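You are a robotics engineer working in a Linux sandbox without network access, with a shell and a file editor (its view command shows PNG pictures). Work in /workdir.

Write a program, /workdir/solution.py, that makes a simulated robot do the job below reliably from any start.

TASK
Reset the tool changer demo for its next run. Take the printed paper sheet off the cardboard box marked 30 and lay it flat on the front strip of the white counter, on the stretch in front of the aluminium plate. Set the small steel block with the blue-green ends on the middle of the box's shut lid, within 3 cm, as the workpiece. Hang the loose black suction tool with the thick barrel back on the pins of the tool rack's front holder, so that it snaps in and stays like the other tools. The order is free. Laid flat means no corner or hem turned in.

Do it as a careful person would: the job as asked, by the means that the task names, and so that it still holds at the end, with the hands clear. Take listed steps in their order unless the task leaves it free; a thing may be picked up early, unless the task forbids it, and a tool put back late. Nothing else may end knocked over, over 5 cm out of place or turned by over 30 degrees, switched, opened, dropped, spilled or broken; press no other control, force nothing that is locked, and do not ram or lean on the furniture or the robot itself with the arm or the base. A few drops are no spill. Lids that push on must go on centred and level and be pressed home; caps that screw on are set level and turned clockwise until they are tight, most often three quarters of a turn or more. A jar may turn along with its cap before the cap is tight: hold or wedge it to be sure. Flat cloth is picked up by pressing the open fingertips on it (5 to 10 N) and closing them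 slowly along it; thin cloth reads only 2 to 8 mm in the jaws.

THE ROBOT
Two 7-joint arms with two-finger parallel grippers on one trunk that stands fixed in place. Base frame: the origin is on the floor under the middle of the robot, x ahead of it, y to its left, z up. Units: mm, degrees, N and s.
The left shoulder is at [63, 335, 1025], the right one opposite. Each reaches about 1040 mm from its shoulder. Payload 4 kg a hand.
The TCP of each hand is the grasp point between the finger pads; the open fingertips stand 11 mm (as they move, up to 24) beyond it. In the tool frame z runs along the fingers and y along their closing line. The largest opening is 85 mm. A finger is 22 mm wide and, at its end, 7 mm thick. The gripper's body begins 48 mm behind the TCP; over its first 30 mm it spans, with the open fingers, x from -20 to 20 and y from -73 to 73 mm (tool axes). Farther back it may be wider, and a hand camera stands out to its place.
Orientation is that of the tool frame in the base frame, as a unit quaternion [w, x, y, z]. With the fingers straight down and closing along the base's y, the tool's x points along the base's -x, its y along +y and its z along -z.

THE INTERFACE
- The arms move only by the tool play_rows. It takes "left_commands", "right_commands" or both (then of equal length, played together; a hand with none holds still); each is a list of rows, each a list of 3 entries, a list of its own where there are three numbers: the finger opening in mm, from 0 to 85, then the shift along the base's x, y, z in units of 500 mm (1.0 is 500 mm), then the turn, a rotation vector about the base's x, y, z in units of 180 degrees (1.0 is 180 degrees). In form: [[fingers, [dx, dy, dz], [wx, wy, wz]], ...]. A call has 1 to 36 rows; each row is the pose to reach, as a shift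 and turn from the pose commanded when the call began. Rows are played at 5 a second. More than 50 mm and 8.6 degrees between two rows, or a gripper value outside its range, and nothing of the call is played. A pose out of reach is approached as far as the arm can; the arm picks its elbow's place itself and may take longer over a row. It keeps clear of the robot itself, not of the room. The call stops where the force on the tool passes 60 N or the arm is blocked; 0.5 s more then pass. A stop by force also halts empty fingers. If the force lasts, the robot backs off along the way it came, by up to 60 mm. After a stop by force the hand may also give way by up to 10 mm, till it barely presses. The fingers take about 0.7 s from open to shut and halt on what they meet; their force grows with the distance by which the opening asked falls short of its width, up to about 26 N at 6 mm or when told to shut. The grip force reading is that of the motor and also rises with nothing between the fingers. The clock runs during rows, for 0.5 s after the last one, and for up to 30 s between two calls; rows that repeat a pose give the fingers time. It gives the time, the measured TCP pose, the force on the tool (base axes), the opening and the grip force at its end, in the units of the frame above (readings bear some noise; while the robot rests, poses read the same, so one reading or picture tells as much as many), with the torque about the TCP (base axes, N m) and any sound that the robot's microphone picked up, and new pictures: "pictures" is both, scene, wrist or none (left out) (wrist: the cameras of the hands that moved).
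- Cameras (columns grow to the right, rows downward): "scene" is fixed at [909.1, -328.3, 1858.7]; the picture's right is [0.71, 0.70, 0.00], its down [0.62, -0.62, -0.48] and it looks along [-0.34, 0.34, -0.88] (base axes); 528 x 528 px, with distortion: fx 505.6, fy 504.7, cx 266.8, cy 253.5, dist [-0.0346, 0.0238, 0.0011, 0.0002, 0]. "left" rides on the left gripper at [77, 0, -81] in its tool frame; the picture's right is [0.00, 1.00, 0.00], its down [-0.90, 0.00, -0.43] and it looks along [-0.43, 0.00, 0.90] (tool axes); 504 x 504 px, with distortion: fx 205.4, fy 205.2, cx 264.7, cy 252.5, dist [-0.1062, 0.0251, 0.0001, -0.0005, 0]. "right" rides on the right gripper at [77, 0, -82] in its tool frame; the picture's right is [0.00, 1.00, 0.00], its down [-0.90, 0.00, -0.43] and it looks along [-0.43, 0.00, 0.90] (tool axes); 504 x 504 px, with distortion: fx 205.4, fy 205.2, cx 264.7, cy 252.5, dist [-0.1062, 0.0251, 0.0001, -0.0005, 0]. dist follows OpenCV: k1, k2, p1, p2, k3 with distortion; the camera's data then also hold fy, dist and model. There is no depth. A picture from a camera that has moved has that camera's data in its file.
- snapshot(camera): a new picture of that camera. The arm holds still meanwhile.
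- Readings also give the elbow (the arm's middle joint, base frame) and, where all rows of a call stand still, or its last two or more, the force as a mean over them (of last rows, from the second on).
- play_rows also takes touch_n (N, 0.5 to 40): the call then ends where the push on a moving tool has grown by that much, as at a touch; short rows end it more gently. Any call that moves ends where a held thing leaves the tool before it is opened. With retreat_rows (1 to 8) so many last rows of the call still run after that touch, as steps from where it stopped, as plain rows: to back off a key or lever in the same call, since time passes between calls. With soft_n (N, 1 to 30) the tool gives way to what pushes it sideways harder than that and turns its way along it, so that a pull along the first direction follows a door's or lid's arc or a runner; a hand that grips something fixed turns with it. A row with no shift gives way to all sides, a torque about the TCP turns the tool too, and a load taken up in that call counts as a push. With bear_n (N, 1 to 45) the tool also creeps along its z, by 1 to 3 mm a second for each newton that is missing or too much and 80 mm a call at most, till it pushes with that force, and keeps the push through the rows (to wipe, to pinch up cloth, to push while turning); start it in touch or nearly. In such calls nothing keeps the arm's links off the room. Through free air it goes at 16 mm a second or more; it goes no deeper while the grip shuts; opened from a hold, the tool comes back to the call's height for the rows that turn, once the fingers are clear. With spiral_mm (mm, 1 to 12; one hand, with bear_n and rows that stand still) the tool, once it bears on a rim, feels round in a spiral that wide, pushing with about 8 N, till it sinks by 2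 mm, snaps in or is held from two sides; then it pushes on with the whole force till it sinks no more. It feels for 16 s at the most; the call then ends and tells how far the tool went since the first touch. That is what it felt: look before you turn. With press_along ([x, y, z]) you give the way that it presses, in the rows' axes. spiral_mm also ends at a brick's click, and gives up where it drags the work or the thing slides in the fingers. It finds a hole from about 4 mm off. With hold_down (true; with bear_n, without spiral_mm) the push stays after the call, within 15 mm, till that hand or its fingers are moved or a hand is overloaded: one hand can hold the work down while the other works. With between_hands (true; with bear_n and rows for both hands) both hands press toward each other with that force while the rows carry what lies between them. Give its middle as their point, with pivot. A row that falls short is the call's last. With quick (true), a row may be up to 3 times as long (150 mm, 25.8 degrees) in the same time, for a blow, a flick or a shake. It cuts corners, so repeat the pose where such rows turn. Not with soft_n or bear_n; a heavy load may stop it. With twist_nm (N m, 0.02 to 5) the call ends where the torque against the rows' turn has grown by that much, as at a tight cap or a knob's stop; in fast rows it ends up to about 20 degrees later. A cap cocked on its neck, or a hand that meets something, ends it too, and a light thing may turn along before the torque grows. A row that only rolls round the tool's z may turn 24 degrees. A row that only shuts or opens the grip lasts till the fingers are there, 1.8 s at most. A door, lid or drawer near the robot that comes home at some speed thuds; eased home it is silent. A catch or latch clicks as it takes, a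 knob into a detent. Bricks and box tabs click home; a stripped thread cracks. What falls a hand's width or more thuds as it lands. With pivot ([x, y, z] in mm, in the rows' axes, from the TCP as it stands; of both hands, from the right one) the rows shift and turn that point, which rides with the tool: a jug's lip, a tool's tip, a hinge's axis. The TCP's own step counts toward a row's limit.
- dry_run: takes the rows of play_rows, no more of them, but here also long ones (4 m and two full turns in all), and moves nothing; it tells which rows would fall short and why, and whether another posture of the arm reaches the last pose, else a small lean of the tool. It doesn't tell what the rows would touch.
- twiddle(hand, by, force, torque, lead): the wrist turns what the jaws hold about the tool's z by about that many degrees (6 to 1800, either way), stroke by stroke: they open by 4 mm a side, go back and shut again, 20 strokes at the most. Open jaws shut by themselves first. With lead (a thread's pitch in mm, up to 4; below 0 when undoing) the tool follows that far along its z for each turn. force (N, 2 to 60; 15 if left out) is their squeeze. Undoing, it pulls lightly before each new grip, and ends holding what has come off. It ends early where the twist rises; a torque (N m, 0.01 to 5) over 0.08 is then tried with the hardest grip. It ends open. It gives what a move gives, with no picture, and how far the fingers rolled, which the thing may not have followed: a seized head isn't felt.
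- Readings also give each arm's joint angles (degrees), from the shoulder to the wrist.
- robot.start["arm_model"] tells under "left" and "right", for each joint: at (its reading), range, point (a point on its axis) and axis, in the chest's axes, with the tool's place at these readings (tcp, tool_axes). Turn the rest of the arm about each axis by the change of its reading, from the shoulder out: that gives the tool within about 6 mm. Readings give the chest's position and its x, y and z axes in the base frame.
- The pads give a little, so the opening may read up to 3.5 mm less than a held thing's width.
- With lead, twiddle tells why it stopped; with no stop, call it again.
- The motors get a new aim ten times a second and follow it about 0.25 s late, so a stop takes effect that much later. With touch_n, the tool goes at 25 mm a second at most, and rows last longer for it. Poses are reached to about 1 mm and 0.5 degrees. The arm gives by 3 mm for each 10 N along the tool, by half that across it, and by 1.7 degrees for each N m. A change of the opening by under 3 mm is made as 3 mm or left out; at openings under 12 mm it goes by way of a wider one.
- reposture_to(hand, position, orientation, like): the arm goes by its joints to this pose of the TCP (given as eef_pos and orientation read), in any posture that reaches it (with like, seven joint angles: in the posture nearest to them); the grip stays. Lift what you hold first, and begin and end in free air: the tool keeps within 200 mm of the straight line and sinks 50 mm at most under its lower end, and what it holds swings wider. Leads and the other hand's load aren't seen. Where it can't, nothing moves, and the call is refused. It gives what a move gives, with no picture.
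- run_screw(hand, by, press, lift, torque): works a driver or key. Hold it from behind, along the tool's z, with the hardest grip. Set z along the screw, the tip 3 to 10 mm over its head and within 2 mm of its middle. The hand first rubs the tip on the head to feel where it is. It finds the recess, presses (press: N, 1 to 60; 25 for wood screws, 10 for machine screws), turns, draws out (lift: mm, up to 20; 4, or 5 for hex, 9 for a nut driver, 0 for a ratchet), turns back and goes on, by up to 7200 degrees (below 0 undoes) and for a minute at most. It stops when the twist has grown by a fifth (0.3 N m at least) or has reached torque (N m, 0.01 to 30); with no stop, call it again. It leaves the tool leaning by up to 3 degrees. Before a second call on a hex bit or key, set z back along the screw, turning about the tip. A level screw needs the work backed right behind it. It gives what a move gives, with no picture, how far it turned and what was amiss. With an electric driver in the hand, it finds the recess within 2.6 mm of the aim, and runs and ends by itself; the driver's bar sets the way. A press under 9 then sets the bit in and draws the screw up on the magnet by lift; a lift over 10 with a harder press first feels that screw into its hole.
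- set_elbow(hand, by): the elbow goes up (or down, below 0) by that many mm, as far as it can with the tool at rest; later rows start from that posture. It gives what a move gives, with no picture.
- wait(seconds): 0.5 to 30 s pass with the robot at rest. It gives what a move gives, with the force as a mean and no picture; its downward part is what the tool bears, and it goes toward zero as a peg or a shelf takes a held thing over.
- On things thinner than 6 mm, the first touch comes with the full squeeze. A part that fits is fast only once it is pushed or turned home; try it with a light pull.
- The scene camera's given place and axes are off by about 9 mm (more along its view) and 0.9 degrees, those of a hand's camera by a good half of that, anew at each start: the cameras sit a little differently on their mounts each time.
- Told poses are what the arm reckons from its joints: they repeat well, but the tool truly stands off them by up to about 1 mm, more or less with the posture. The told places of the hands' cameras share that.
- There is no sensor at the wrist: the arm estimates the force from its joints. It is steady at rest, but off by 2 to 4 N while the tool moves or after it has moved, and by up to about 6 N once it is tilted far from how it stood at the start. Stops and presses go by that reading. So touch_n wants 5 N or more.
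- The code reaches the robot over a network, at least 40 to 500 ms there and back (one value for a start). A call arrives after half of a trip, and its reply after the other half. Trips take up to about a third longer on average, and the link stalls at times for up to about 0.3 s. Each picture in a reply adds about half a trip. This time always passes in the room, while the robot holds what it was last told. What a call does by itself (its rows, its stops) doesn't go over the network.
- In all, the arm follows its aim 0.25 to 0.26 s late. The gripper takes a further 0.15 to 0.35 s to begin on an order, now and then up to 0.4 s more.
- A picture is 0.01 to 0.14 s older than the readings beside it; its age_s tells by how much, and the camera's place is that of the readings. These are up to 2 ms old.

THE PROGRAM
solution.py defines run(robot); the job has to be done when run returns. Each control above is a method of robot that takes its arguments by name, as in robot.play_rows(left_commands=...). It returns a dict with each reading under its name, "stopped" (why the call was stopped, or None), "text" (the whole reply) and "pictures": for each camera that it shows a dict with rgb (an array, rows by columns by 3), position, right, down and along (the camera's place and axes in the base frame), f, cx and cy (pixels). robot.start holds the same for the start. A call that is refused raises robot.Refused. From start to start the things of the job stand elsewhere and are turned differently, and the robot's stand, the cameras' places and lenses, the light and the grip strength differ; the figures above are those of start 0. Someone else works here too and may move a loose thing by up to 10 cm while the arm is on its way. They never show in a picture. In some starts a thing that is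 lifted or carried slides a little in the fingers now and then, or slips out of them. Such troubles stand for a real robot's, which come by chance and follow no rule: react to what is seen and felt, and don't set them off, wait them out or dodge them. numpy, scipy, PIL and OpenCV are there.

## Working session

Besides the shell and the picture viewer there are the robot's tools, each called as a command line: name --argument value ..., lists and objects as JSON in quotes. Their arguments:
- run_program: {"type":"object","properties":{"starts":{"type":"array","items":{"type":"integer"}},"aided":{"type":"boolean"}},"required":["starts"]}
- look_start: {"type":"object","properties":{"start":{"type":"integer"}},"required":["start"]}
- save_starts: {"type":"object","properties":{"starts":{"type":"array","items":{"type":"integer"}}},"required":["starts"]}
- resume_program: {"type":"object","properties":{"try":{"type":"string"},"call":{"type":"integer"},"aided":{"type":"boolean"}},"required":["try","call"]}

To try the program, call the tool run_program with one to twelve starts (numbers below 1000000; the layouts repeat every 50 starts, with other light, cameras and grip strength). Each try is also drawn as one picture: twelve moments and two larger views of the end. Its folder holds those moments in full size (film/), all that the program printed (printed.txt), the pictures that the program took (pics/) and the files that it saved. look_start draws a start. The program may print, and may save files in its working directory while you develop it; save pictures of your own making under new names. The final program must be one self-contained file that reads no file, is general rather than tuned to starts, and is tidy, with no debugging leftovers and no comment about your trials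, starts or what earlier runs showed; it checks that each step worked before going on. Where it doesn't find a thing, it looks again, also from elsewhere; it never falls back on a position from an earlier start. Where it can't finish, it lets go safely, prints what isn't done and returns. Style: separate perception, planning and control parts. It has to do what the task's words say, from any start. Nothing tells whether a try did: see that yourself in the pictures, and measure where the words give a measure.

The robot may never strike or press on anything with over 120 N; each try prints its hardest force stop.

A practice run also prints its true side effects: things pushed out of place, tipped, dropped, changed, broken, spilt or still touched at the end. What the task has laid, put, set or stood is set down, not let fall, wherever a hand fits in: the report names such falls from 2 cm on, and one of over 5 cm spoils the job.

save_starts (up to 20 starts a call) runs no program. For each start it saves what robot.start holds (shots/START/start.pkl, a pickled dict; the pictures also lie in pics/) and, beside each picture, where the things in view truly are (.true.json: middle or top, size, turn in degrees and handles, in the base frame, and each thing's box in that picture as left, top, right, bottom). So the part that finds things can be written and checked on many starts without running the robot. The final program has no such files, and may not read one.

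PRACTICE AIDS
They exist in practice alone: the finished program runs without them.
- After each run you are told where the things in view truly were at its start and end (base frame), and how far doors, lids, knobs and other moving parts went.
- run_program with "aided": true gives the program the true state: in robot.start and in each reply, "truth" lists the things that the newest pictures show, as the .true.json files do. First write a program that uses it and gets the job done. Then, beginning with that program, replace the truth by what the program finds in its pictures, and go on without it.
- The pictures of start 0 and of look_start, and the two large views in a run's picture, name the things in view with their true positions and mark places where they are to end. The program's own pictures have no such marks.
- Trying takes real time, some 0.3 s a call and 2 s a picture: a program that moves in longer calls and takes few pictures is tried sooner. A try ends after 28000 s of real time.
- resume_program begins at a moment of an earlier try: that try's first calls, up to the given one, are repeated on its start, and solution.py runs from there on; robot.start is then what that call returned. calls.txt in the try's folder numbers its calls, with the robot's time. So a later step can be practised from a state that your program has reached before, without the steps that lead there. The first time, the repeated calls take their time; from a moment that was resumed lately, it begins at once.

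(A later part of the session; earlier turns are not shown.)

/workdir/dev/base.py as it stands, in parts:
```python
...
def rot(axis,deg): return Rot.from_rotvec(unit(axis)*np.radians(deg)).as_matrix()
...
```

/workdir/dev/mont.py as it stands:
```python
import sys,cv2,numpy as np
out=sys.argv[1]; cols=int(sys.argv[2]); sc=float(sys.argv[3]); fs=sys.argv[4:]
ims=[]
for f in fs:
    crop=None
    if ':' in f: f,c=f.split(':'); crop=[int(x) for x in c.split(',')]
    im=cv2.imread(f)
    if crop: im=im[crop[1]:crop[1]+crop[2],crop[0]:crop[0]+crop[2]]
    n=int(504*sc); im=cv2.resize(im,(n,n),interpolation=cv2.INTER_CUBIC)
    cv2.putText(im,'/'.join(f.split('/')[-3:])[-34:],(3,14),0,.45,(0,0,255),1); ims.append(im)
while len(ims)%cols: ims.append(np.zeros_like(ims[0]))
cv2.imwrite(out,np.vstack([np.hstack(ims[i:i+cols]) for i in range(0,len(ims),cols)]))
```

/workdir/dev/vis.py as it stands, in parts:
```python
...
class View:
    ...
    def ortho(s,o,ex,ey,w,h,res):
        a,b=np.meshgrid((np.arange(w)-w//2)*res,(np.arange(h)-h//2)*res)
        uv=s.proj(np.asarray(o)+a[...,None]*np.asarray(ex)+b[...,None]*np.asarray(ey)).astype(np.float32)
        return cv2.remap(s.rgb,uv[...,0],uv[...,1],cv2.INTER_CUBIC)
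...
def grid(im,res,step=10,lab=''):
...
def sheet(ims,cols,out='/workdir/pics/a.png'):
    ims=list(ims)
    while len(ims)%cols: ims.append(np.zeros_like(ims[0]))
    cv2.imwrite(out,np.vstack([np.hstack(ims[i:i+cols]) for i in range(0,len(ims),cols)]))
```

run_program --starts '[11,12,16,23,34,37,39,43,48,6]' --aided true

```text
start 11: the program ran to its end; ended at 51 s after 27 calls; force stops 0; side effects: none; picture: runs/017_start11/film.png
truly, at the start (base frame, mm): printed paper sheet middle [795.0, 145.0, 918.0], its own corners [[741.0, 227.0, 918.0], [742.0, 63.0, 920.0], [849.0, 63.0, 918.0], [848.0, 228.0, 919.0]], 100% lying open; counter front strip top [555.0, 170.0, 850.0], turned -90.0 degrees; small sample block middle [582.0, -369.0, 859.0], turned -113.0 degrees; box top top [796.0, 145.0, 918.0], turned -90.0 degrees; front tool holder middle [823.0, -40.0, 1028.0], turned 87.0 degrees
truly, at the end (base frame, mm): printed paper sheet middle [795.0, 145.0, 918.0], its own corners [[741.0, 227.0, 918.0], [742.0, 63.0, 920.0], [849.0, 63.0, 918.0], [848.0, 228.0, 919.0]], 100% lying open; counter front strip top [555.0, 170.0, 850.0], turned -90.0 degrees; small sample block middle [582.0, -369.0, 859.0], turned -113.0 degrees; box top top [796.0, 145.0, 918.0], turned -90.0 degrees; front tool holder middle [823.0, -40.0, 1028.0], turned 87.0 degrees; grey laptop network plug middle [745.0, -427.0, 862.0], turned 1.0 degrees; suction tool middle [720.0, -216.0, 874.0], turned -90.0 degrees; grey laptop ctrl key middle [772.0, -462.0, 873.0], slid to -0.0 (shut 0.0, open 2.0); grey laptop fn key middle [772.0, -482.0, 873.0], slid to -0.0 (shut 0.0, open 2.0); grey laptop menu key middle [773.0, -500.0, 873.0],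 slid to -0.0 (shut 0.0, open 2.0); grey laptop shift key middle [790.0, -471.0, 873.0], slid to -0.0 (shut 0.0, open 2.0); grey laptop alt key middle [773.0, -518.0, 873.0], slid to -0.0 (shut 0.0, open 2.0); grey laptop caps key middle [808.0, -466.0, 873.0], slid to -0.0 (shut 0.0, open 2.0); grey laptop Z key middle [790.0, -500.0, 873.0], slid to -0.0 (shut 0.0, open 2.0); grey laptop X key middle [790.0, -518.0, 873.0], slid to -0.0 (shut 0.0, open 2.0); grey laptop A key middle [808.0, -491.0, 873.0], slid to -0.0 (shut 0.0, open 2.0)
truly, parts that move: white cardboard box lid turns from 0 (shut) to 165 (open) degrees: -0 at the start, -0 to -0 on the way, -0 at the end; dark laptop right key slides from 0 (shut) to 2 (open) mm: -0 at the start, -0 to -0 on the way, -0 at the end; dark laptop down key slides from 0 (shut) to 2 (open) mm: -0 at the start, -0 to -0 on the way, -0 at the end; dark laptop end key slides from 0 (shut) to 2 (open) mm: -0 at the start, -0 to -0 on the way, -0 at the end; dark laptop up key slides from 0 (shut) to 2 (open) mm: -0 at the start, -0 to -0 on the way, -0 at the end; dark laptop pgdn key slides from 0 (shut) to 2 (open) mm: -0 at the start, -0 to -0 on the way, -0 at the end; dark laptop shift key slides from 0 (shut) to 2 (open) mm: -0 at the start, -0 to -0 on the way, -0 at the end; dark laptop left key slides from 0 (shut) to 2 (open) mm: -0 at the start, -0 to -0 on the way, -0 at the end
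    suction tool {'centre': [720.0, -216.0, 874.0], 'yaw': -90.0, 'tilt': 1}
[582.0, -369.0, 859.0] -113.0
    small sample block {'centre': [582.0, -369.0, 859.0], 'yaw': -113.0, 'tilt': 0}

start 12: the program ran to its end; ended at 43 s after 27 calls; force stops 0; side effects: none; picture: runs/017_start12/film.png
truly, at the start (base frame, mm): printed paper sheet middle [795.0, 145.0, 918.0], its own corners [[741.0, 227.0, 918.0], [742.0, 63.0, 920.0], [849.0, 63.0, 918.0], [848.0, 228.0, 919.0]], 100% lying open; counter front strip top [555.0, 170.0, 850.0], turned -90.0 degrees; small sample block middle [442.0, -285.0, 859.0], turned -167.0 degrees; box top top [796.0, 145.0, 918.0], turned -90.0 degrees; front tool holder middle [823.0, -40.0, 1028.0], turned 87.0 degrees
truly, at the end (base frame, mm): printed paper sheet middle [795.0, 145.0, 918.0], its own corners [[741.0, 227.0, 918.0], [742.0, 63.0, 920.0], [849.0, 63.0, 918.0], [848.0, 228.0, 919.0]], 100% lying open; counter front strip top [555.0, 170.0, 850.0], turned -90.0 degrees; small sample block middle [442.0, -285.0, 859.0], turned -167.0 degrees; box top top [796.0, 145.0, 918.0], turned -90.0 degrees; front tool holder middle [823.0, -40.0, 1028.0], turned 87.0 degrees; suction tool middle [720.0, -216.0, 874.0], turned -90.0 degrees; grey laptop network plug middle [745.0, -427.0, 862.0], turned 1.0 degrees; demo flyer middle [535.0, -630.0, 850.0], its own corners [[450.0, -727.0, 850.0], [597.0, -742.0, 850.0], [619.0, -533.0, 850.0], [472.0, -518.0, 850.0]], 100% lying open; grey laptop shift key middle [790.0, -471.0, 873.0], slid to -0.0 (shut 0.0, open 2.0); grey laptop caps key middle [808.0, -466.0, 873.0], slid to -0.0 (shut 0.0, open 2.0)
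truly, parts that move: white cardboard box lid turns from 0 (shut) to 165 (open) degrees: -0 at the start, -0 to -0 on the way, -0 at the end; dark laptop right key slides from 0 (shut) to 2 (open) mm: -0 at the start, -0 to -0 on the way, -0 at the end; dark laptop down key slides from 0 (shut) to 2 (open) mm: -0 at the start, -0 to -0 on the way, -0 at the end; dark laptop end key slides from 0 (shut) to 2 (open) mm: -0 at the start, -0 to -0 on the way, -0 at the end; dark laptop up key slides from 0 (shut) to 2 (open) mm: -0 at the start, -0 to -0 on the way, -0 at the end; dark laptop pgdn key slides from 0 (shut) to 2 (open) mm: -0 at the start, -0 to -0 on the way, -0 at the end; dark laptop shift key slides from 0 (shut) to 2 (open) mm: -0 at the start, -0 to -0 on the way, -0 at the end; dark laptop left key slides from 0 (shut) to 2 (open) mm: -0 at the start, -0 to -0 on the way, -0 at the end
    suction tool {'centre': [720.0, -216.0, 874.0], 'yaw': -90.0, 'tilt': 1}
[442.0, -285.0, 859.0] -167.0
    small sample block {'centre': [442.0, -285.0, 859.0], 'yaw': -167.0, 'tilt': 0}

start 16: the program ran to its end; ended at 49 s after 27 calls; force stops 0; side effects: none; picture: runs/017_start16/film.png
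truly, at the start (base frame, mm): printed paper sheet middle [745.0, 145.0, 918.0], its own corners [[691.0, 228.0, 918.0], [692.0, 63.0, 920.0], [799.0, 63.0, 918.0], [798.0, 228.0, 919.0]], 100% lying open; counter front strip top [505.0, 170.0, 850.0], turned -90.0 degrees; small sample block middle [521.0, -83.0, 859.0], turned -62.0 degrees; box top top [746.0, 145.0, 918.0], turned -90.0 degrees; front tool holder middle [773.0, -40.0, 1028.0], turned 87.0 degrees
truly, at the end (base frame, mm): printed paper sheet middle [745.0, 145.0, 918.0], its own corners [[691.0, 228.0, 918.0], [692.0, 63.0, 920.0], [799.0, 63.0, 918.0], [798.0, 228.0, 919.0]], 100% lying open; counter front strip top [505.0, 170.0, 850.0], turned -90.0 degrees; small sample block middle [521.0, -83.0, 859.0], turned -62.0 degrees; box top top [746.0, 145.0, 918.0], turned -90.0 degrees; front tool holder middle [773.0, -40.0, 1028.0], turned 87.0 degrees; suction tool middle [670.0, -216.0, 874.0], turned -90.0 degrees; white cardboard box lid middle [741.0, 145.0, 916.0], turned to -0.0 degrees (shut 0.0, open 165.0); white cardboard box middle [746.0, 145.0, 886.0], turned -90.0 degrees; touch probe tool middle [845.0, -98.0, 1032.0], turned 87.0 degrees; grey laptop network plug middle [695.0, -427.0, 862.0], turned 1.0 degrees; brass round connector middle [899.0, 55.0, 863.0], turned 1.0 degrees; silver round connector middle [918.0, 54.0, 863.0], turned -5.0 degrees
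truly, parts that move: white cardboard box lid turns from 0 (shut) to 165 (open) degrees: -0 at the start, -0 to -0 on the way, -0 at the end; dark laptop right key slides from 0 (shut) to 2 (open) mm: -0 at the start, -0 to -0 on the way, -0 at the end; dark laptop down key slides from 0 (shut) to 2 (open) mm: -0 at the start, -0 to -0 on the way, -0 at the end; dark laptop end key slides from 0 (shut) to 2 (open) mm: -0 at the start, -0 to -0 on the way, -0 at the end; dark laptop up key slides from 0 (shut) to 2 (open) mm: -0 at the start, -0 to -0 on the way, -0 at the end; dark laptop pgdn key slides from 0 (shut) to 2 (open) mm: -0 at the start, -0 to -0 on the way, -0 at the end; dark laptop shift key slides from 0 (shut) to 2 (open) mm: -0 at the start, -0 to -0 on the way, -0 at the end; dark laptop left key slides from 0 (shut) to 2 (open) mm: -0 at the start, -0 to -0 on the way, -0 at the end
    suction tool {'centre': [670.0, -216.0, 874.0], 'yaw': -90.0, 'tilt': 1}
[521.0, -83.0, 859.0] -62.0
    small sample block {'centre': [521.0, -83.0, 859.0], 'yaw': -62.0, 'tilt': 0}

start 23: the program ran to its end; ended at 50 s after 27 calls; force stops 0; side effects: none; picture: runs/017_start23/film.png
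truly, at the start (base frame, mm): printed paper sheet middle [795.0, 95.0, 918.0], its own corners [[741.0, 177.0, 918.0], [742.0, 13.0, 920.0], [849.0, 13.0, 918.0], [848.0, 178.0, 919.0]], 100% lying open; counter front strip top [555.0, 120.0, 850.0], turned -90.0 degrees; small sample block middle [561.0, -309.0, 859.0], turned -91.0 degrees; box top top [796.0, 95.0, 918.0], turned -90.0 degrees; front tool holder middle [823.0, -90.0, 1028.0], turned 87.0 degrees
truly, at the end (base frame, mm): printed paper sheet middle [795.0, 95.0, 918.0], its own corners [[741.0, 177.0, 918.0], [742.0, 13.0, 920.0], [849.0, 13.0, 918.0], [848.0, 178.0, 919.0]], 100% lying open; counter front strip top [555.0, 120.0, 850.0], turned -90.0 degrees; small sample block middle [561.0, -309.0, 859.0], turned -91.0 degrees; box top top [796.0, 95.0, 918.0], turned -90.0 degrees; front tool holder middle [823.0, -90.0, 1028.0], turned 87.0 degrees; suction tool middle [720.0, -266.0, 874.0], turned -90.0 degrees; grey laptop network plug middle [745.0, -477.0, 862.0], turned 1.0 degrees; grey laptop shift key middle [790.0, -521.0, 873.0], slid to -0.0 (shut 0.0, open 2.0); grey laptop grave key middle [843.0, -509.0, 873.0], slid to -0.0 (shut 0.0, open 2.0); grey laptop esc key middle [859.0, -509.0, 873.0], slid to -0.0 (shut 0.0, open 2.0); grey laptop charger plug middle [888.0, -481.0, 862.0], turned 1.0 degrees; grey laptop F1 key middle [859.0, -525.0, 873.0], slid to -0.0 (shut 0.0, open 2.0); demo flyer middle [535.0, -680.0, 850.0], its own corners [[450.0, -777.0, 850.0], [597.0, -792.0, 850.0], [619.0, -583.0, 850.0], [472.0, -568.0, 850.0]], 100% lying open; grey laptop power key middle [874.0, -523.0, 873.0], slid to -0.0 (shut 0.0, open 2.0); grey laptop space key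 middle [773.0, -628.0, 873.0], slid to -0.0 (shut 0.0, open 2.0); touch probe tool middle [895.0, -149.0, 1032.0], turned 87.0 degrees
truly, parts that move: white cardboard box lid turns from 0 (shut) to 165 (open) degrees: -0 at the start, -0 to -0 on the way, -0 at the end; dark laptop right key slides from 0 (shut) to 2 (open) mm: -0 at the start, -0 to -0 on the way, -0 at the end; dark laptop down key slides from 0 (shut) to 2 (open) mm: -0 at the start, -0 to -0 on the way, -0 at the end; dark laptop end key slides from 0 (shut) to 2 (open) mm: -0 at the start, -0 to -0 on the way, -0 at the end; dark laptop up key slides from 0 (shut) to 2 (open) mm: -0 at the start, -0 to -0 on the way, -0 at the end; dark laptop pgdn key slides from 0 (shut) to 2 (open) mm: -0 at the start, -0 to -0 on the way, -0 at the end; dark laptop shift key slides from 0 (shut) to 2 (open) mm: -0 at the start, -0 to -0 on the way, -0 at the end; dark laptop left key slides from 0 (shut) to 2 (open) mm: -0 at the start, -0 to -0 on the way, -0 at the end
    suction tool {'centre': [720.0, -266.0, 874.0], 'yaw': -90.0, 'tilt': 1}
[561.0, -309.0, 859.0] -91.0
    small sample block {'centre': [561.0, -309.0, 859.0], 'yaw': -91.0, 'tilt': 0}

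start 34: the program ran to its end; ended at 48 s after 27 calls; force stops 0; side effects: none; picture: runs/017_start34/film.png
truly, at the start (base frame, mm): printed paper sheet middle [845.0, 95.0, 918.0], its own corners [[791.0, 177.0, 918.0], [792.0, 13.0, 920.0], [899.0, 13.0, 918.0], [898.0, 178.0, 919.0]], 100% lying open; counter front strip top [605.0, 120.0, 850.0], turned -90.0 degrees; small sample block middle [739.0, -393.0, 859.0], turned 119.0 degrees; box top top [846.0, 95.0, 918.0], turned -90.0 degrees; front tool holder middle [873.0, -90.0, 1028.0], turned 87.0 degrees
truly, at the end (base frame, mm): printed paper sheet middle [845.0, 95.0, 918.0], its own corners [[791.0, 177.0, 918.0], [792.0, 13.0, 920.0], [899.0, 13.0, 918.0], [898.0, 178.0, 919.0]], 100% lying open; counter front strip top [605.0, 120.0, 850.0], turned -90.0 degrees; small sample block middle [739.0, -393.0, 859.0], turned 119.0 degrees; box top top [846.0, 95.0, 918.0], turned -90.0 degrees; front tool holder middle [873.0, -90.0, 1028.0], turned 87.0 degrees; grey laptop network plug middle [795.0, -477.0, 862.0], turned 1.0 degrees; suction tool middle [770.0, -266.0, 874.0], turned -90.0 degrees; grey laptop ctrl key middle [822.0, -512.0, 873.0], slid to -0.0 (shut 0.0, open 2.0); grey laptop fn key middle [822.0, -532.0, 873.0], slid to -0.0 (shut 0.0, open 2.0); grey laptop shift key middle [840.0, -521.0, 873.0], slid to -0.0 (shut 0.0, open 2.0); grey laptop caps key middle [858.0, -516.0, 873.0], slid to -0.0 (shut 0.0, open 2.0); grey laptop menu key middle [823.0, -550.0, 873.0], slid to -0.0 (shut 0.0, open 2.0); grey laptop tab key middle [876.0, -514.0, 873.0], slid to -0.0 (shut 0.0, open 2.0); grey laptop grave key middle [893.0, -509.0, 873.0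], slid to -0.0 (shut 0.0, open 2.0); grey laptop Q key middle [876.0, -536.0, 873.0], slid to -0.0 (shut 0.0, open 2.0); grey laptop 1 key middle [894.0, -527.0, 873.0], slid to -0.0 (shut 0.0, open 2.0)
truly, parts that move: white cardboard box lid turns from 0 (shut) to 165 (open) degrees: -0 at the start, -0 to -0 on the way, -0 at the end; dark laptop right key slides from 0 (shut) to 2 (open) mm: -0 at the start, -0 to -0 on the way, -0 at the end; dark laptop down key slides from 0 (shut) to 2 (open) mm: -0 at the start, -0 to -0 on the way, -0 at the end; dark laptop end key slides from 0 (shut) to 2 (open) mm: -0 at the start, -0 to -0 on the way, -0 at the end; dark laptop up key slides from 0 (shut) to 2 (open) mm: -0 at the start, -0 to -0 on the way, -0 at the end; dark laptop pgdn key slides from 0 (shut) to 2 (open) mm: -0 at the start, -0 to -0 on the way, -0 at the end; dark laptop shift key slides from 0 (shut) to 2 (open) mm: -0 at the start, -0 to -0 on the way, -0 at the end; dark laptop left key slides from 0 (shut) to 2 (open) mm: -0 at the start, -0 to -0 on the way, -0 at the end
    suction tool {'centre': [770.0, -266.0, 874.0], 'yaw': -90.0, 'tilt': 1}
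[739.0, -393.0, 859.0] 119.0
    small sample block {'centre': [739.0, -393.0, 859.0], 'yaw': 119.0, 'tilt': 0}

start 37: the program ran to its end; ended at 54 s after 27 calls; force stops 0; side effects: none; picture: runs/017_start37/film.png
truly, at the start (base frame, mm): printed paper sheet middle [745.0, 45.0, 918.0], its own corners [[691.0, 128.0, 918.0], [692.0, -37.0, 920.0], [799.0, -37.0, 918.0], [798.0, 128.0, 919.0]], 100% lying open; counter front strip top [505.0, 70.0, 850.0], turned -90.0 degrees; small sample block middle [450.0, -438.0, 859.0], turned 96.0 degrees; box top top [746.0, 45.0, 918.0], turned -90.0 degrees; front tool holder middle [773.0, -140.0, 1028.0], turned 87.0 degrees; suction tool middle [670.0, -316.0, 874.0], turned -90.0 degrees
truly, at the end (base frame, mm): printed paper sheet middle [745.0, 45.0, 918.0], its own corners [[691.0, 128.0, 918.0], [692.0, -37.0, 920.0], [799.0, -37.0, 918.0], [798.0, 128.0, 919.0]], 100% lying open; counter front strip top [505.0, 70.0, 850.0], turned -90.0 degrees; small sample block middle [450.0, -438.0, 859.0], turned 96.0 degrees; box top top [746.0, 45.0, 918.0], turned -90.0 degrees; front tool holder middle [773.0, -140.0, 1028.0], turned 87.0 degrees; suction tool middle [670.0, -316.0, 874.0], turned -90.0 degrees; grey laptop network plug middle [695.0, -527.0, 862.0], turned 1.0 degrees; demo flyer middle [485.0, -730.0, 850.0], its own corners [[400.0, -827.0, 850.0], [548.0, -842.0, 850.0], [570.0, -633.0, 850.0], [422.0, -618.0, 850.0]], 100% lying open; grey laptop shift key middle [740.0, -571.0, 873.0], slid to -0.0 (shut 0.0, open 2.0); grey laptop caps key middle [758.0, -566.0, 873.0], slid to -0.0 (shut 0.0, open 2.0); grey laptop tab key middle [776.0, -564.0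, 873.0], slid to -0.0 (shut 0.0, open 2.0); grey laptop space key middle [723.0, -678.0, 873.0], slid to -0.0 (shut 0.0, open 2.0); grey laptop middle [741.0, -711.0, 862.0], turned 1.0 degrees
truly, parts that move: white cardboard box lid turns from 0 (shut) to 165 (open) degrees: -0 at the start, -0 to -0 on the way, -0 at the end; dark laptop right key slides from 0 (shut) to 2 (open) mm: -0 at the start, -0 to -0 on the way, -0 at the end; dark laptop down key slides from 0 (shut) to 2 (open) mm: -0 at the start, -0 to -0 on the way, -0 at the end; dark laptop end key slides from 0 (shut) to 2 (open) mm: -0 at the start, -0 to -0 on the way, -0 at the end; dark laptop up key slides from 0 (shut) to 2 (open) mm: -0 at the start, -0 to -0 on the way, -0 at the end; dark laptop pgdn key slides from 0 (shut) to 2 (open) mm: -0 at the start, -0 to -0 on the way, -0 at the end; dark laptop shift key slides from 0 (shut) to 2 (open) mm: -0 at the start, -0 to -0 on the way, -0 at the end; dark laptop left key slides from 0 (shut) to 2 (open) mm: -0 at the start, -0 to -0 on the way, -0 at the end
    suction tool {'centre': [670.0, -316.0, 874.0], 'yaw': -90.0, 'tilt': 1}
[450.0, -438.0, 859.0] 96.0
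    small sample block {'centre': [450.0, -438.0, 859.0], 'yaw': 96.0, 'tilt': 0}

start 39: the program ran to its end; ended at 53 s after 27 calls; force stops 0; side effects: none; picture: runs/017_start39/film.png
truly, at the start (base frame, mm): printed paper sheet middle [745.0, 95.0, 918.0], its own corners [[691.0, 177.0, 918.0], [692.0, 13.0, 920.0], [799.0, 13.0, 918.0], [798.0, 178.0, 919.0]], 100% lying open; counter front strip top [505.0, 120.0, 850.0], turned -90.0 degrees; small sample block middle [591.0, -382.0, 859.0], turned 8.0 degrees; box top top [746.0, 95.0, 918.0], turned -90.0 degrees; front tool holder middle [773.0, -90.0, 1028.0], turned 87.0 degrees
truly, at the end (base frame, mm): printed paper sheet middle [745.0, 95.0, 918.0], its own corners [[691.0, 177.0, 918.0], [692.0, 13.0, 920.0], [799.0, 13.0, 918.0], [798.0, 178.0, 919.0]], 100% lying open; counter front strip top [505.0, 120.0, 850.0], turned -90.0 degrees; small sample block middle [591.0, -382.0, 859.0], turned 8.0 degrees; box top top [746.0, 95.0, 918.0], turned -90.0 degrees; front tool holder middle [773.0, -90.0, 1028.0], turned 87.0 degrees; suction tool middle [670.0, -266.0, 874.0], turned -90.0 degrees; grey laptop network plug middle [695.0, -477.0, 862.0], turned 1.0 degrees; grey laptop ctrl key middle [722.0, -512.0, 873.0], slid to -0.0 (shut 0.0, open 2.0); grey laptop fn key middle [722.0, -532.0, 873.0], slid to -0.0 (shut 0.0, open 2.0); grey laptop shift key middle [740.0, -521.0, 873.0], slid to -0.0 (shut 0.0, open 2.0); grey laptop menu key middle [723.0, -550.0, 873.0], slid to -0.0 (shut 0.0, open 2.0); grey laptop caps key middle [758.0, -516.0, 873.0], slid to -0.0 (shut 0.0, open 2.0); grey laptop Z key middle [740.0, -550.0, 873.0], slid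 to -0.0 (shut 0.0, open 2.0); grey laptop alt key middle [723.0, -568.0, 873.0], slid to -0.0 (shut 0.0, open 2.0); grey laptop tab key middle [776.0, -514.0, 873.0], slid to -0.0 (shut 0.0, open 2.0); grey laptop A key middle [758.0, -541.0, 873.0], slid to -0.0 (shut 0.0, open 2.0)
truly, parts that move: white cardboard box lid turns from 0 (shut) to 165 (open) degrees: -0 at the start, -0 to -0 on the way, -0 at the end; dark laptop right key slides from 0 (shut) to 2 (open) mm: -0 at the start, -0 to -0 on the way, -0 at the end; dark laptop down key slides from 0 (shut) to 2 (open) mm: -0 at the start, -0 to -0 on the way, -0 at the end; dark laptop end key slides from 0 (shut) to 2 (open) mm: -0 at the start, -0 to -0 on the way, -0 at the end; dark laptop up key slides from 0 (shut) to 2 (open) mm: -0 at the start, -0 to -0 on the way, -0 at the end; dark laptop pgdn key slides from 0 (shut) to 2 (open) mm: -0 at the start, -0 to -0 on the way, -0 at the end; dark laptop shift key slides from 0 (shut) to 2 (open) mm: -0 at the start, -0 to -0 on the way, -0 at the end; dark laptop left key slides from 0 (shut) to 2 (open) mm: -0 at the start, -0 to -0 on the way, -0 at the end
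    suction tool {'centre': [670.0, -266.0, 874.0], 'yaw': -90.0, 'tilt': 1}
[591.0, -382.0, 859.0] 8.0
    small sample block {'centre': [591.0, -382.0, 859.0], 'yaw': 8.0, 'tilt': 0}

start 43: the program ran to its end; ended at 45 s after 27 calls; force stops 0; side effects: none; picture: runs/017_start43/film.png
truly, at the start (base frame, mm): printed paper sheet middle [745.0, 95.0, 918.0], its own corners [[691.0, 177.0, 918.0], [692.0, 13.0, 920.0], [799.0, 13.0, 918.0], [798.0, 178.0, 919.0]], 100% lying open; counter front strip top [505.0, 120.0, 850.0], turned -90.0 degrees; small sample block middle [403.0, -180.0, 859.0], turned -52.0 degrees; box top top [746.0, 95.0, 918.0], turned -90.0 degrees; front tool holder middle [773.0, -90.0, 1028.0], turned 87.0 degrees
truly, at the end (base frame, mm): printed paper sheet middle [745.0, 95.0, 918.0], its own corners [[691.0, 177.0, 918.0], [692.0, 13.0, 920.0], [799.0, 13.0, 918.0], [798.0, 178.0, 919.0]], 100% lying open; counter front strip top [505.0, 120.0, 850.0], turned -90.0 degrees; small sample block middle [403.0, -180.0, 859.0], turned -52.0 degrees; box top top [746.0, 95.0, 918.0], turned -90.0 degrees; front tool holder middle [773.0, -90.0, 1028.0], turned 87.0 degrees; suction tool middle [670.0, -266.0, 874.0], turned -90.0 degrees; grey laptop network plug middle [695.0, -477.0, 862.0], turned 1.0 degrees; white cardboard box lid middle [741.0, 95.0, 916.0], turned to -0.0 degrees (shut 0.0, open 165.0); white cardboard box middle [746.0, 95.0, 886.0], turned -90.0 degrees
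truly, parts that move: white cardboard box lid turns from 0 (shut) to 165 (open) degrees: -0 at the start, -0 to -0 on the way, -0 at the end; dark laptop right key slides from 0 (shut) to 2 (open) mm: -0 at the start, -0 to -0 on the way, -0 at the end; dark laptop down key slides from 0 (shut) to 2 (open) mm: -0 at the start, -0 to -0 on the way, -0 at the end; dark laptop end key slides from 0 (shut) to 2 (open) mm: -0 at the start, -0 to -0 on the way, -0 at the end; dark laptop up key slides from 0 (shut) to 2 (open) mm: -0 at the start, -0 to -0 on the way, -0 at the end; dark laptop pgdn key slides from 0 (shut) to 2 (open) mm: -0 at the start, -0 to -0 on the way, -0 at the end; dark laptop shift key slides from 0 (shut) to 2 (open) mm: -0 at the start, -0 to -0 on the way, -0 at the end; dark laptop left key slides from 0 (shut) to 2 (open) mm: -0 at the start, -0 to -0 on the way, -0 at the end
    suction tool {'centre': [670.0, -266.0, 874.0], 'yaw': -90.0, 'tilt': 1}
[403.0, -180.0, 859.0] -52.0
    small sample block {'centre': [403.0, -180.0, 859.0], 'yaw': -52.0, 'tilt': 0}

start 48: the program ran to its end; ended at 53 s after 27 calls; force stops 0; side effects: none; picture: runs/017_start48/film.png
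truly, at the start (base frame, mm): printed paper sheet middle [795.0, 145.0, 918.0], its own corners [[741.0, 227.0, 918.0], [742.0, 63.0, 920.0], [849.0, 63.0, 918.0], [848.0, 228.0, 919.0]], 100% lying open; counter front strip top [555.0, 170.0, 850.0], turned -90.0 degrees; small sample block middle [682.0, -127.0, 859.0], turned 144.0 degrees; box top top [796.0, 145.0, 918.0], turned -90.0 degrees; front tool holder middle [823.0, -40.0, 1028.0], turned 87.0 degrees
truly, at the end (base frame, mm): printed paper sheet middle [795.0, 145.0, 918.0], its own corners [[741.0, 227.0, 918.0], [742.0, 63.0, 920.0], [849.0, 63.0, 918.0], [848.0, 228.0, 919.0]], 100% lying open; counter front strip top [555.0, 170.0, 850.0], turned -90.0 degrees; small sample block middle [682.0, -127.0, 859.0], turned 144.0 degrees; box top top [796.0, 145.0, 918.0], turned -90.0 degrees; front tool holder middle [823.0, -40.0, 1028.0], turned 87.0 degrees; suction tool middle [720.0, -216.0, 874.0], turned -90.0 degrees; touch probe tool middle [895.0, -99.0, 1032.0], turned 87.0 degrees; white cardboard box lid middle [791.0, 145.0, 916.0], turned to -0.0 degrees (shut 0.0, open 165.0); white cardboard box middle [796.0, 145.0, 886.0], turned -90.0 degrees; grey laptop network plug middle [745.0, -427.0, 862.0], turned 1.0 degrees; brass round connector middle [949.0, 55.0, 863.0], turned 1.0 degrees; silver round connector middle [968.0, 54.0, 863.0], turned -5.0 degrees; grey laptop ctrl key middle [772.0, -462.0, 873.0], slid to -0.0 (shut 0.0, open 2.0); grey laptop shift key middle [790.0, -471.0, 873.0], slid to -0.0 (shut 0.0, open 2.0); grey laptop caps key middle [808.0, -466.0, 873.0], slid to -0.0 (shut 0.0, open 2.0); grey laptop charger plug middle [888.0, -431.0, 862.0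], turned 1.0 degrees
truly, parts that move: white cardboard box lid turns from 0 (shut) to 165 (open) degrees: -0 at the start, -0 to -0 on the way, -0 at the end; dark laptop right key slides from 0 (shut) to 2 (open) mm: -0 at the start, -0 to -0 on the way, -0 at the end; dark laptop down key slides from 0 (shut) to 2 (open) mm: -0 at the start, -0 to -0 on the way, -0 at the end; dark laptop end key slides from 0 (shut) to 2 (open) mm: -0 at the start, -0 to -0 on the way, -0 at the end; dark laptop up key slides from 0 (shut) to 2 (open) mm: -0 at the start, -0 to -0 on the way, -0 at the end; dark laptop pgdn key slides from 0 (shut) to 2 (open) mm: -0 at the start, -0 to -0 on the way, -0 at the end; dark laptop shift key slides from 0 (shut) to 2 (open) mm: -0 at the start, -0 to -0 on the way, -0 at the end; dark laptop left key slides from 0 (shut) to 2 (open) mm: -0 at the start, -0 to -0 on the way, -0 at the end
    suction tool {'centre': [720.0, -216.0, 874.0], 'yaw': -90.0, 'tilt': 1}
[682.0, -127.0, 859.0] 144.0
    small sample block {'centre': [682.0, -127.0, 859.0], 'yaw': 144.0, 'tilt': 0}

start 6: the program ran to its end; ended at 56 s after 27 calls; force stops 0; side effects: none; picture: runs/017_start6/film.png
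truly, at the start (base frame, mm): printed paper sheet middle [845.0, 95.0, 918.0], its own corners [[791.0, 177.0, 918.0], [792.0, 13.0, 920.0], [899.0, 13.0, 918.0], [898.0, 178.0, 919.0]], 100% lying open; counter front strip top [605.0, 120.0, 850.0], turned -90.0 degrees; small sample block middle [731.0, 70.0, 859.0], turned -22.0 degrees; box top top [846.0, 95.0, 918.0], turned -90.0 degrees; front tool holder middle [873.0, -90.0, 1028.0], turned 87.0 degrees
truly, at the end (base frame, mm): printed paper sheet middle [845.0, 95.0, 918.0], its own corners [[791.0, 177.0, 918.0], [792.0, 13.0, 920.0], [899.0, 13.0, 918.0], [898.0, 178.0, 919.0]], 100% lying open; counter front strip top [605.0, 120.0, 850.0], turned -90.0 degrees; small sample block middle [731.0, 70.0, 859.0], turned -22.0 degrees; box top top [846.0, 95.0, 918.0], turned -90.0 degrees; front tool holder middle [873.0, -90.0, 1028.0], turned 87.0 degrees; white cardboard box lid middle [841.0, 95.0, 916.0], turned to -0.0 degrees (shut 0.0, open 165.0); white cardboard box middle [846.0, 95.0, 886.0], turned -90.0 degrees; dark laptop right key middle [871.0, 288.0, 868.0], slid to -0.0 (shut 0.0, open 2.0); dark laptop end key middle [890.0, 289.0, 868.0], slid to -0.0 (shut 0.0, open 2.0); dark laptop down key middle [870.0, 306.0, 868.0], slid to -0.0 (shut 0.0, open 2.0); dark laptop pgdn key middle [908.0, 289.0, 868.0], slid to -0.0 (shut 0.0, open 2.0); dark laptop up key middle [870.0, 324.0, 868.0], slid to -0.0 (shut 0.0, open 2.0); dark laptop shift key middle [888.0, 322.0, 868.0], slid to -0.0 (shut 0.0, open 2.0); brass round connector middle [999.0, 5.0, 863.0], turned 1.0 degrees; dark laptop pgup key middle [927.0, 290.0, 868.0], slid to -0.0 (shut 0.0, open 2.0); dark laptop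 left key middle [869.0, 342.0, 868.0], slid to -0.0 (shut 0.0, open 2.0)
truly, parts that move: white cardboard box lid turns from 0 (shut) to 165 (open) degrees: -0 at the start, -0 to -0 on the way, -0 at the end; dark laptop right key slides from 0 (shut) to 2 (open) mm: -0 at the start, -0 to -0 on the way, -0 at the end; dark laptop down key slides from 0 (shut) to 2 (open) mm: -0 at the start, -0 to -0 on the way, -0 at the end; dark laptop end key slides from 0 (shut) to 2 (open) mm: -0 at the start, -0 to -0 on the way, -0 at the end; dark laptop up key slides from 0 (shut) to 2 (open) mm: -0 at the start, -0 to -0 on the way, -0 at the end; dark laptop pgdn key slides from 0 (shut) to 2 (open) mm: -0 at the start, -0 to -0 on the way, -0 at the end; dark laptop shift key slides from 0 (shut) to 2 (open) mm: -0 at the start, -0 to -0 on the way, -0 at the end; dark laptop left key slides from 0 (shut) to 2 (open) mm: -0 at the start, -0 to -0 on the way, -0 at the end
    suction tool {'centre': [770.0, -266.0, 874.0], 'yaw': -90.0, 'tilt': 1}
[731.0, 70.0, 859.0] -22.0
    small sample block {'centre': [731.0, 70.0, 859.0], 'yaw': -22.0, 'tilt': 0}
```

```bash
cd /workdir; python3 dev/mont.py pics/a.png 4 0.8 $(for n in sl sr box sheet rack pin0 pin1 pin2 pin3 tool face block; do echo runs/017_start48/$n.png; done)
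```

```text
(no output)
```

View /workdir/pics/a.png

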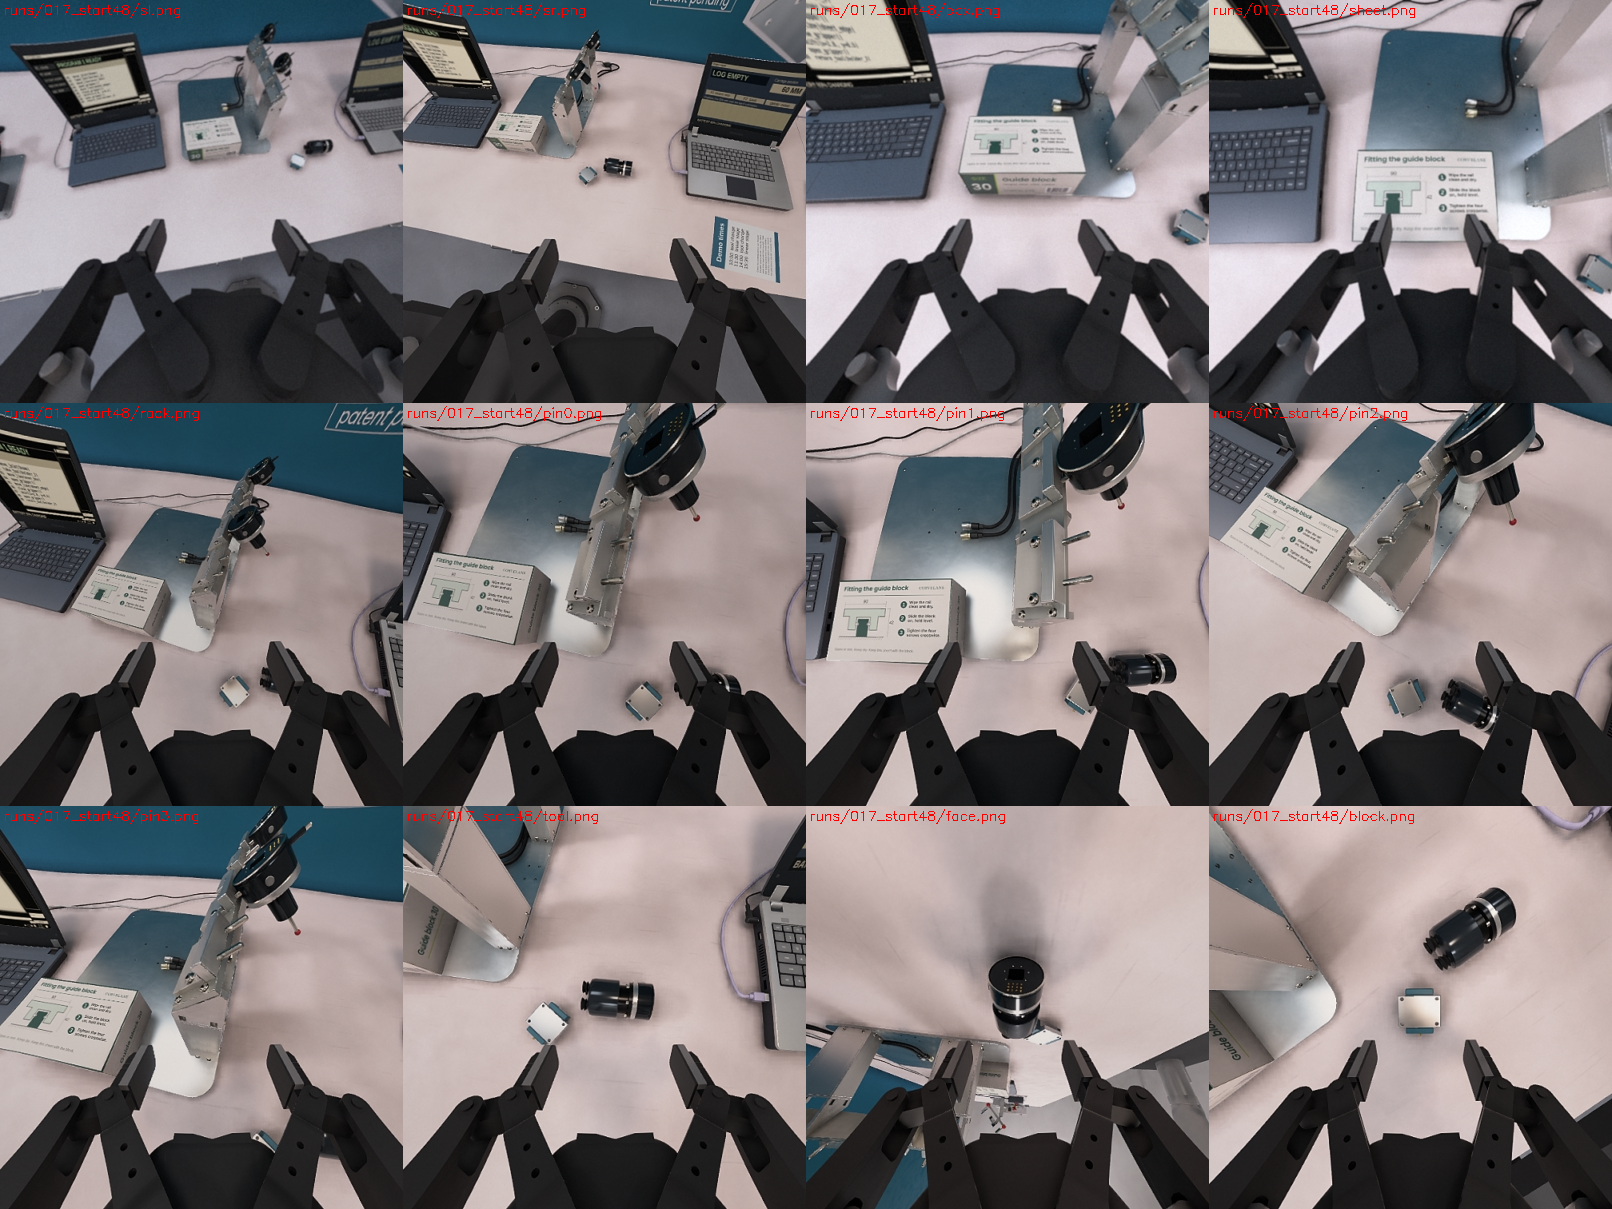

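```bash
cd /workdir; python3 dev/mont.py pics/a.png 5 0.62 $(for s in 11 12 16 23 34 37 39 43 48 6; do echo runs/017_start$s/pin1.png:245,120,160; done; for s in 11 12 16 23 34 37 39 43 48 6; do echo runs/017_start$s/face.png:200,160,130; done)
```

```text
(no output)
```

View /workdir/pics/a.png

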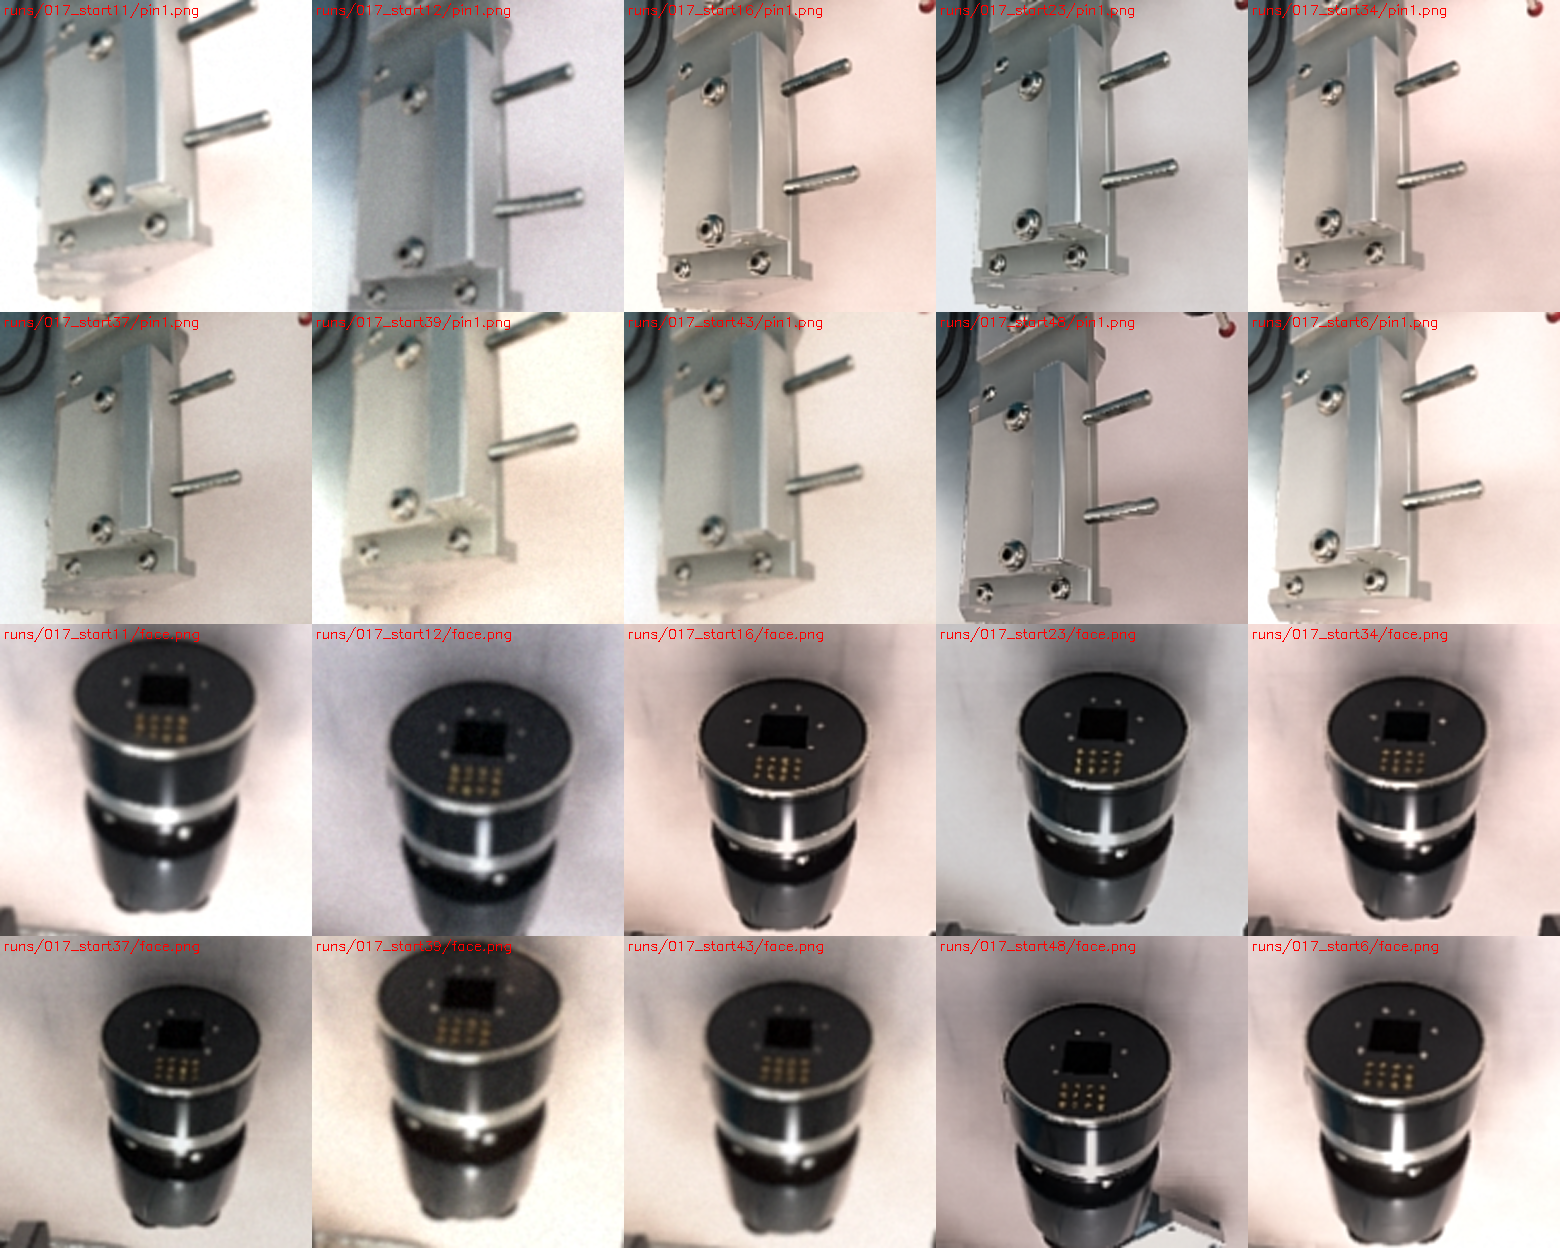

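```bash
cd /workdir/dev; cat > m1.py <<'E'
exec(open('vis.py').read())
X=np.load('X.npy'); SS=[11,12,16,23,34,37,39,43,48,6]
def load(s,n):
    v=View(f'../runs/017_start{s}/{n}.pkl',X[1+2*s+(n not in('sl','box','sheet'))]); return v
def truth(s,name):
    for n in ('sr','sl','tool','block'):
        for t in pickle.load(open(f'../runs/017_start{s}/{n}.pkl','rb'))['truth']:
            if t['name']==name: return t
ims=[]
x=np.load('c17r.npy'); v=View('../runs/009_start17/c10.pkl',x)
ims.append(grid(v.ortho([745.3,45.3,918.3],[0,-1,0],[-1,0,0],760,500,.25),.25))
v=View('../runs/009_start17/c05.pkl',x); v=load(34,'box')
ims.append(grid(v.ortho([846-55.5,95.3,918-30],[0,-1,0],[0,0,-1],760,500,.25),.25))
def blk(s,n,z):
    t=truth(s,'small sample block'); Y=rot([0,0,1],t['yaw']); c=np.array(t['centre']); c[2]=z
    return grid(load(s,n).ortho(c,Y[:,0],-Y[:,1],380,500,.2),.2)
ims.append(np.hstack([blk(34,'block',869),blk(16,'block',869)]))
t=truth(34,'suction tool'); ims.append(grid(load(34,'tool').ortho(t['centre'],[0,-1,0],[-1,0,0],760,500,.15),.15))
sheet(ims,2)
E
python3 m1.py
```

```text
(no output)
```

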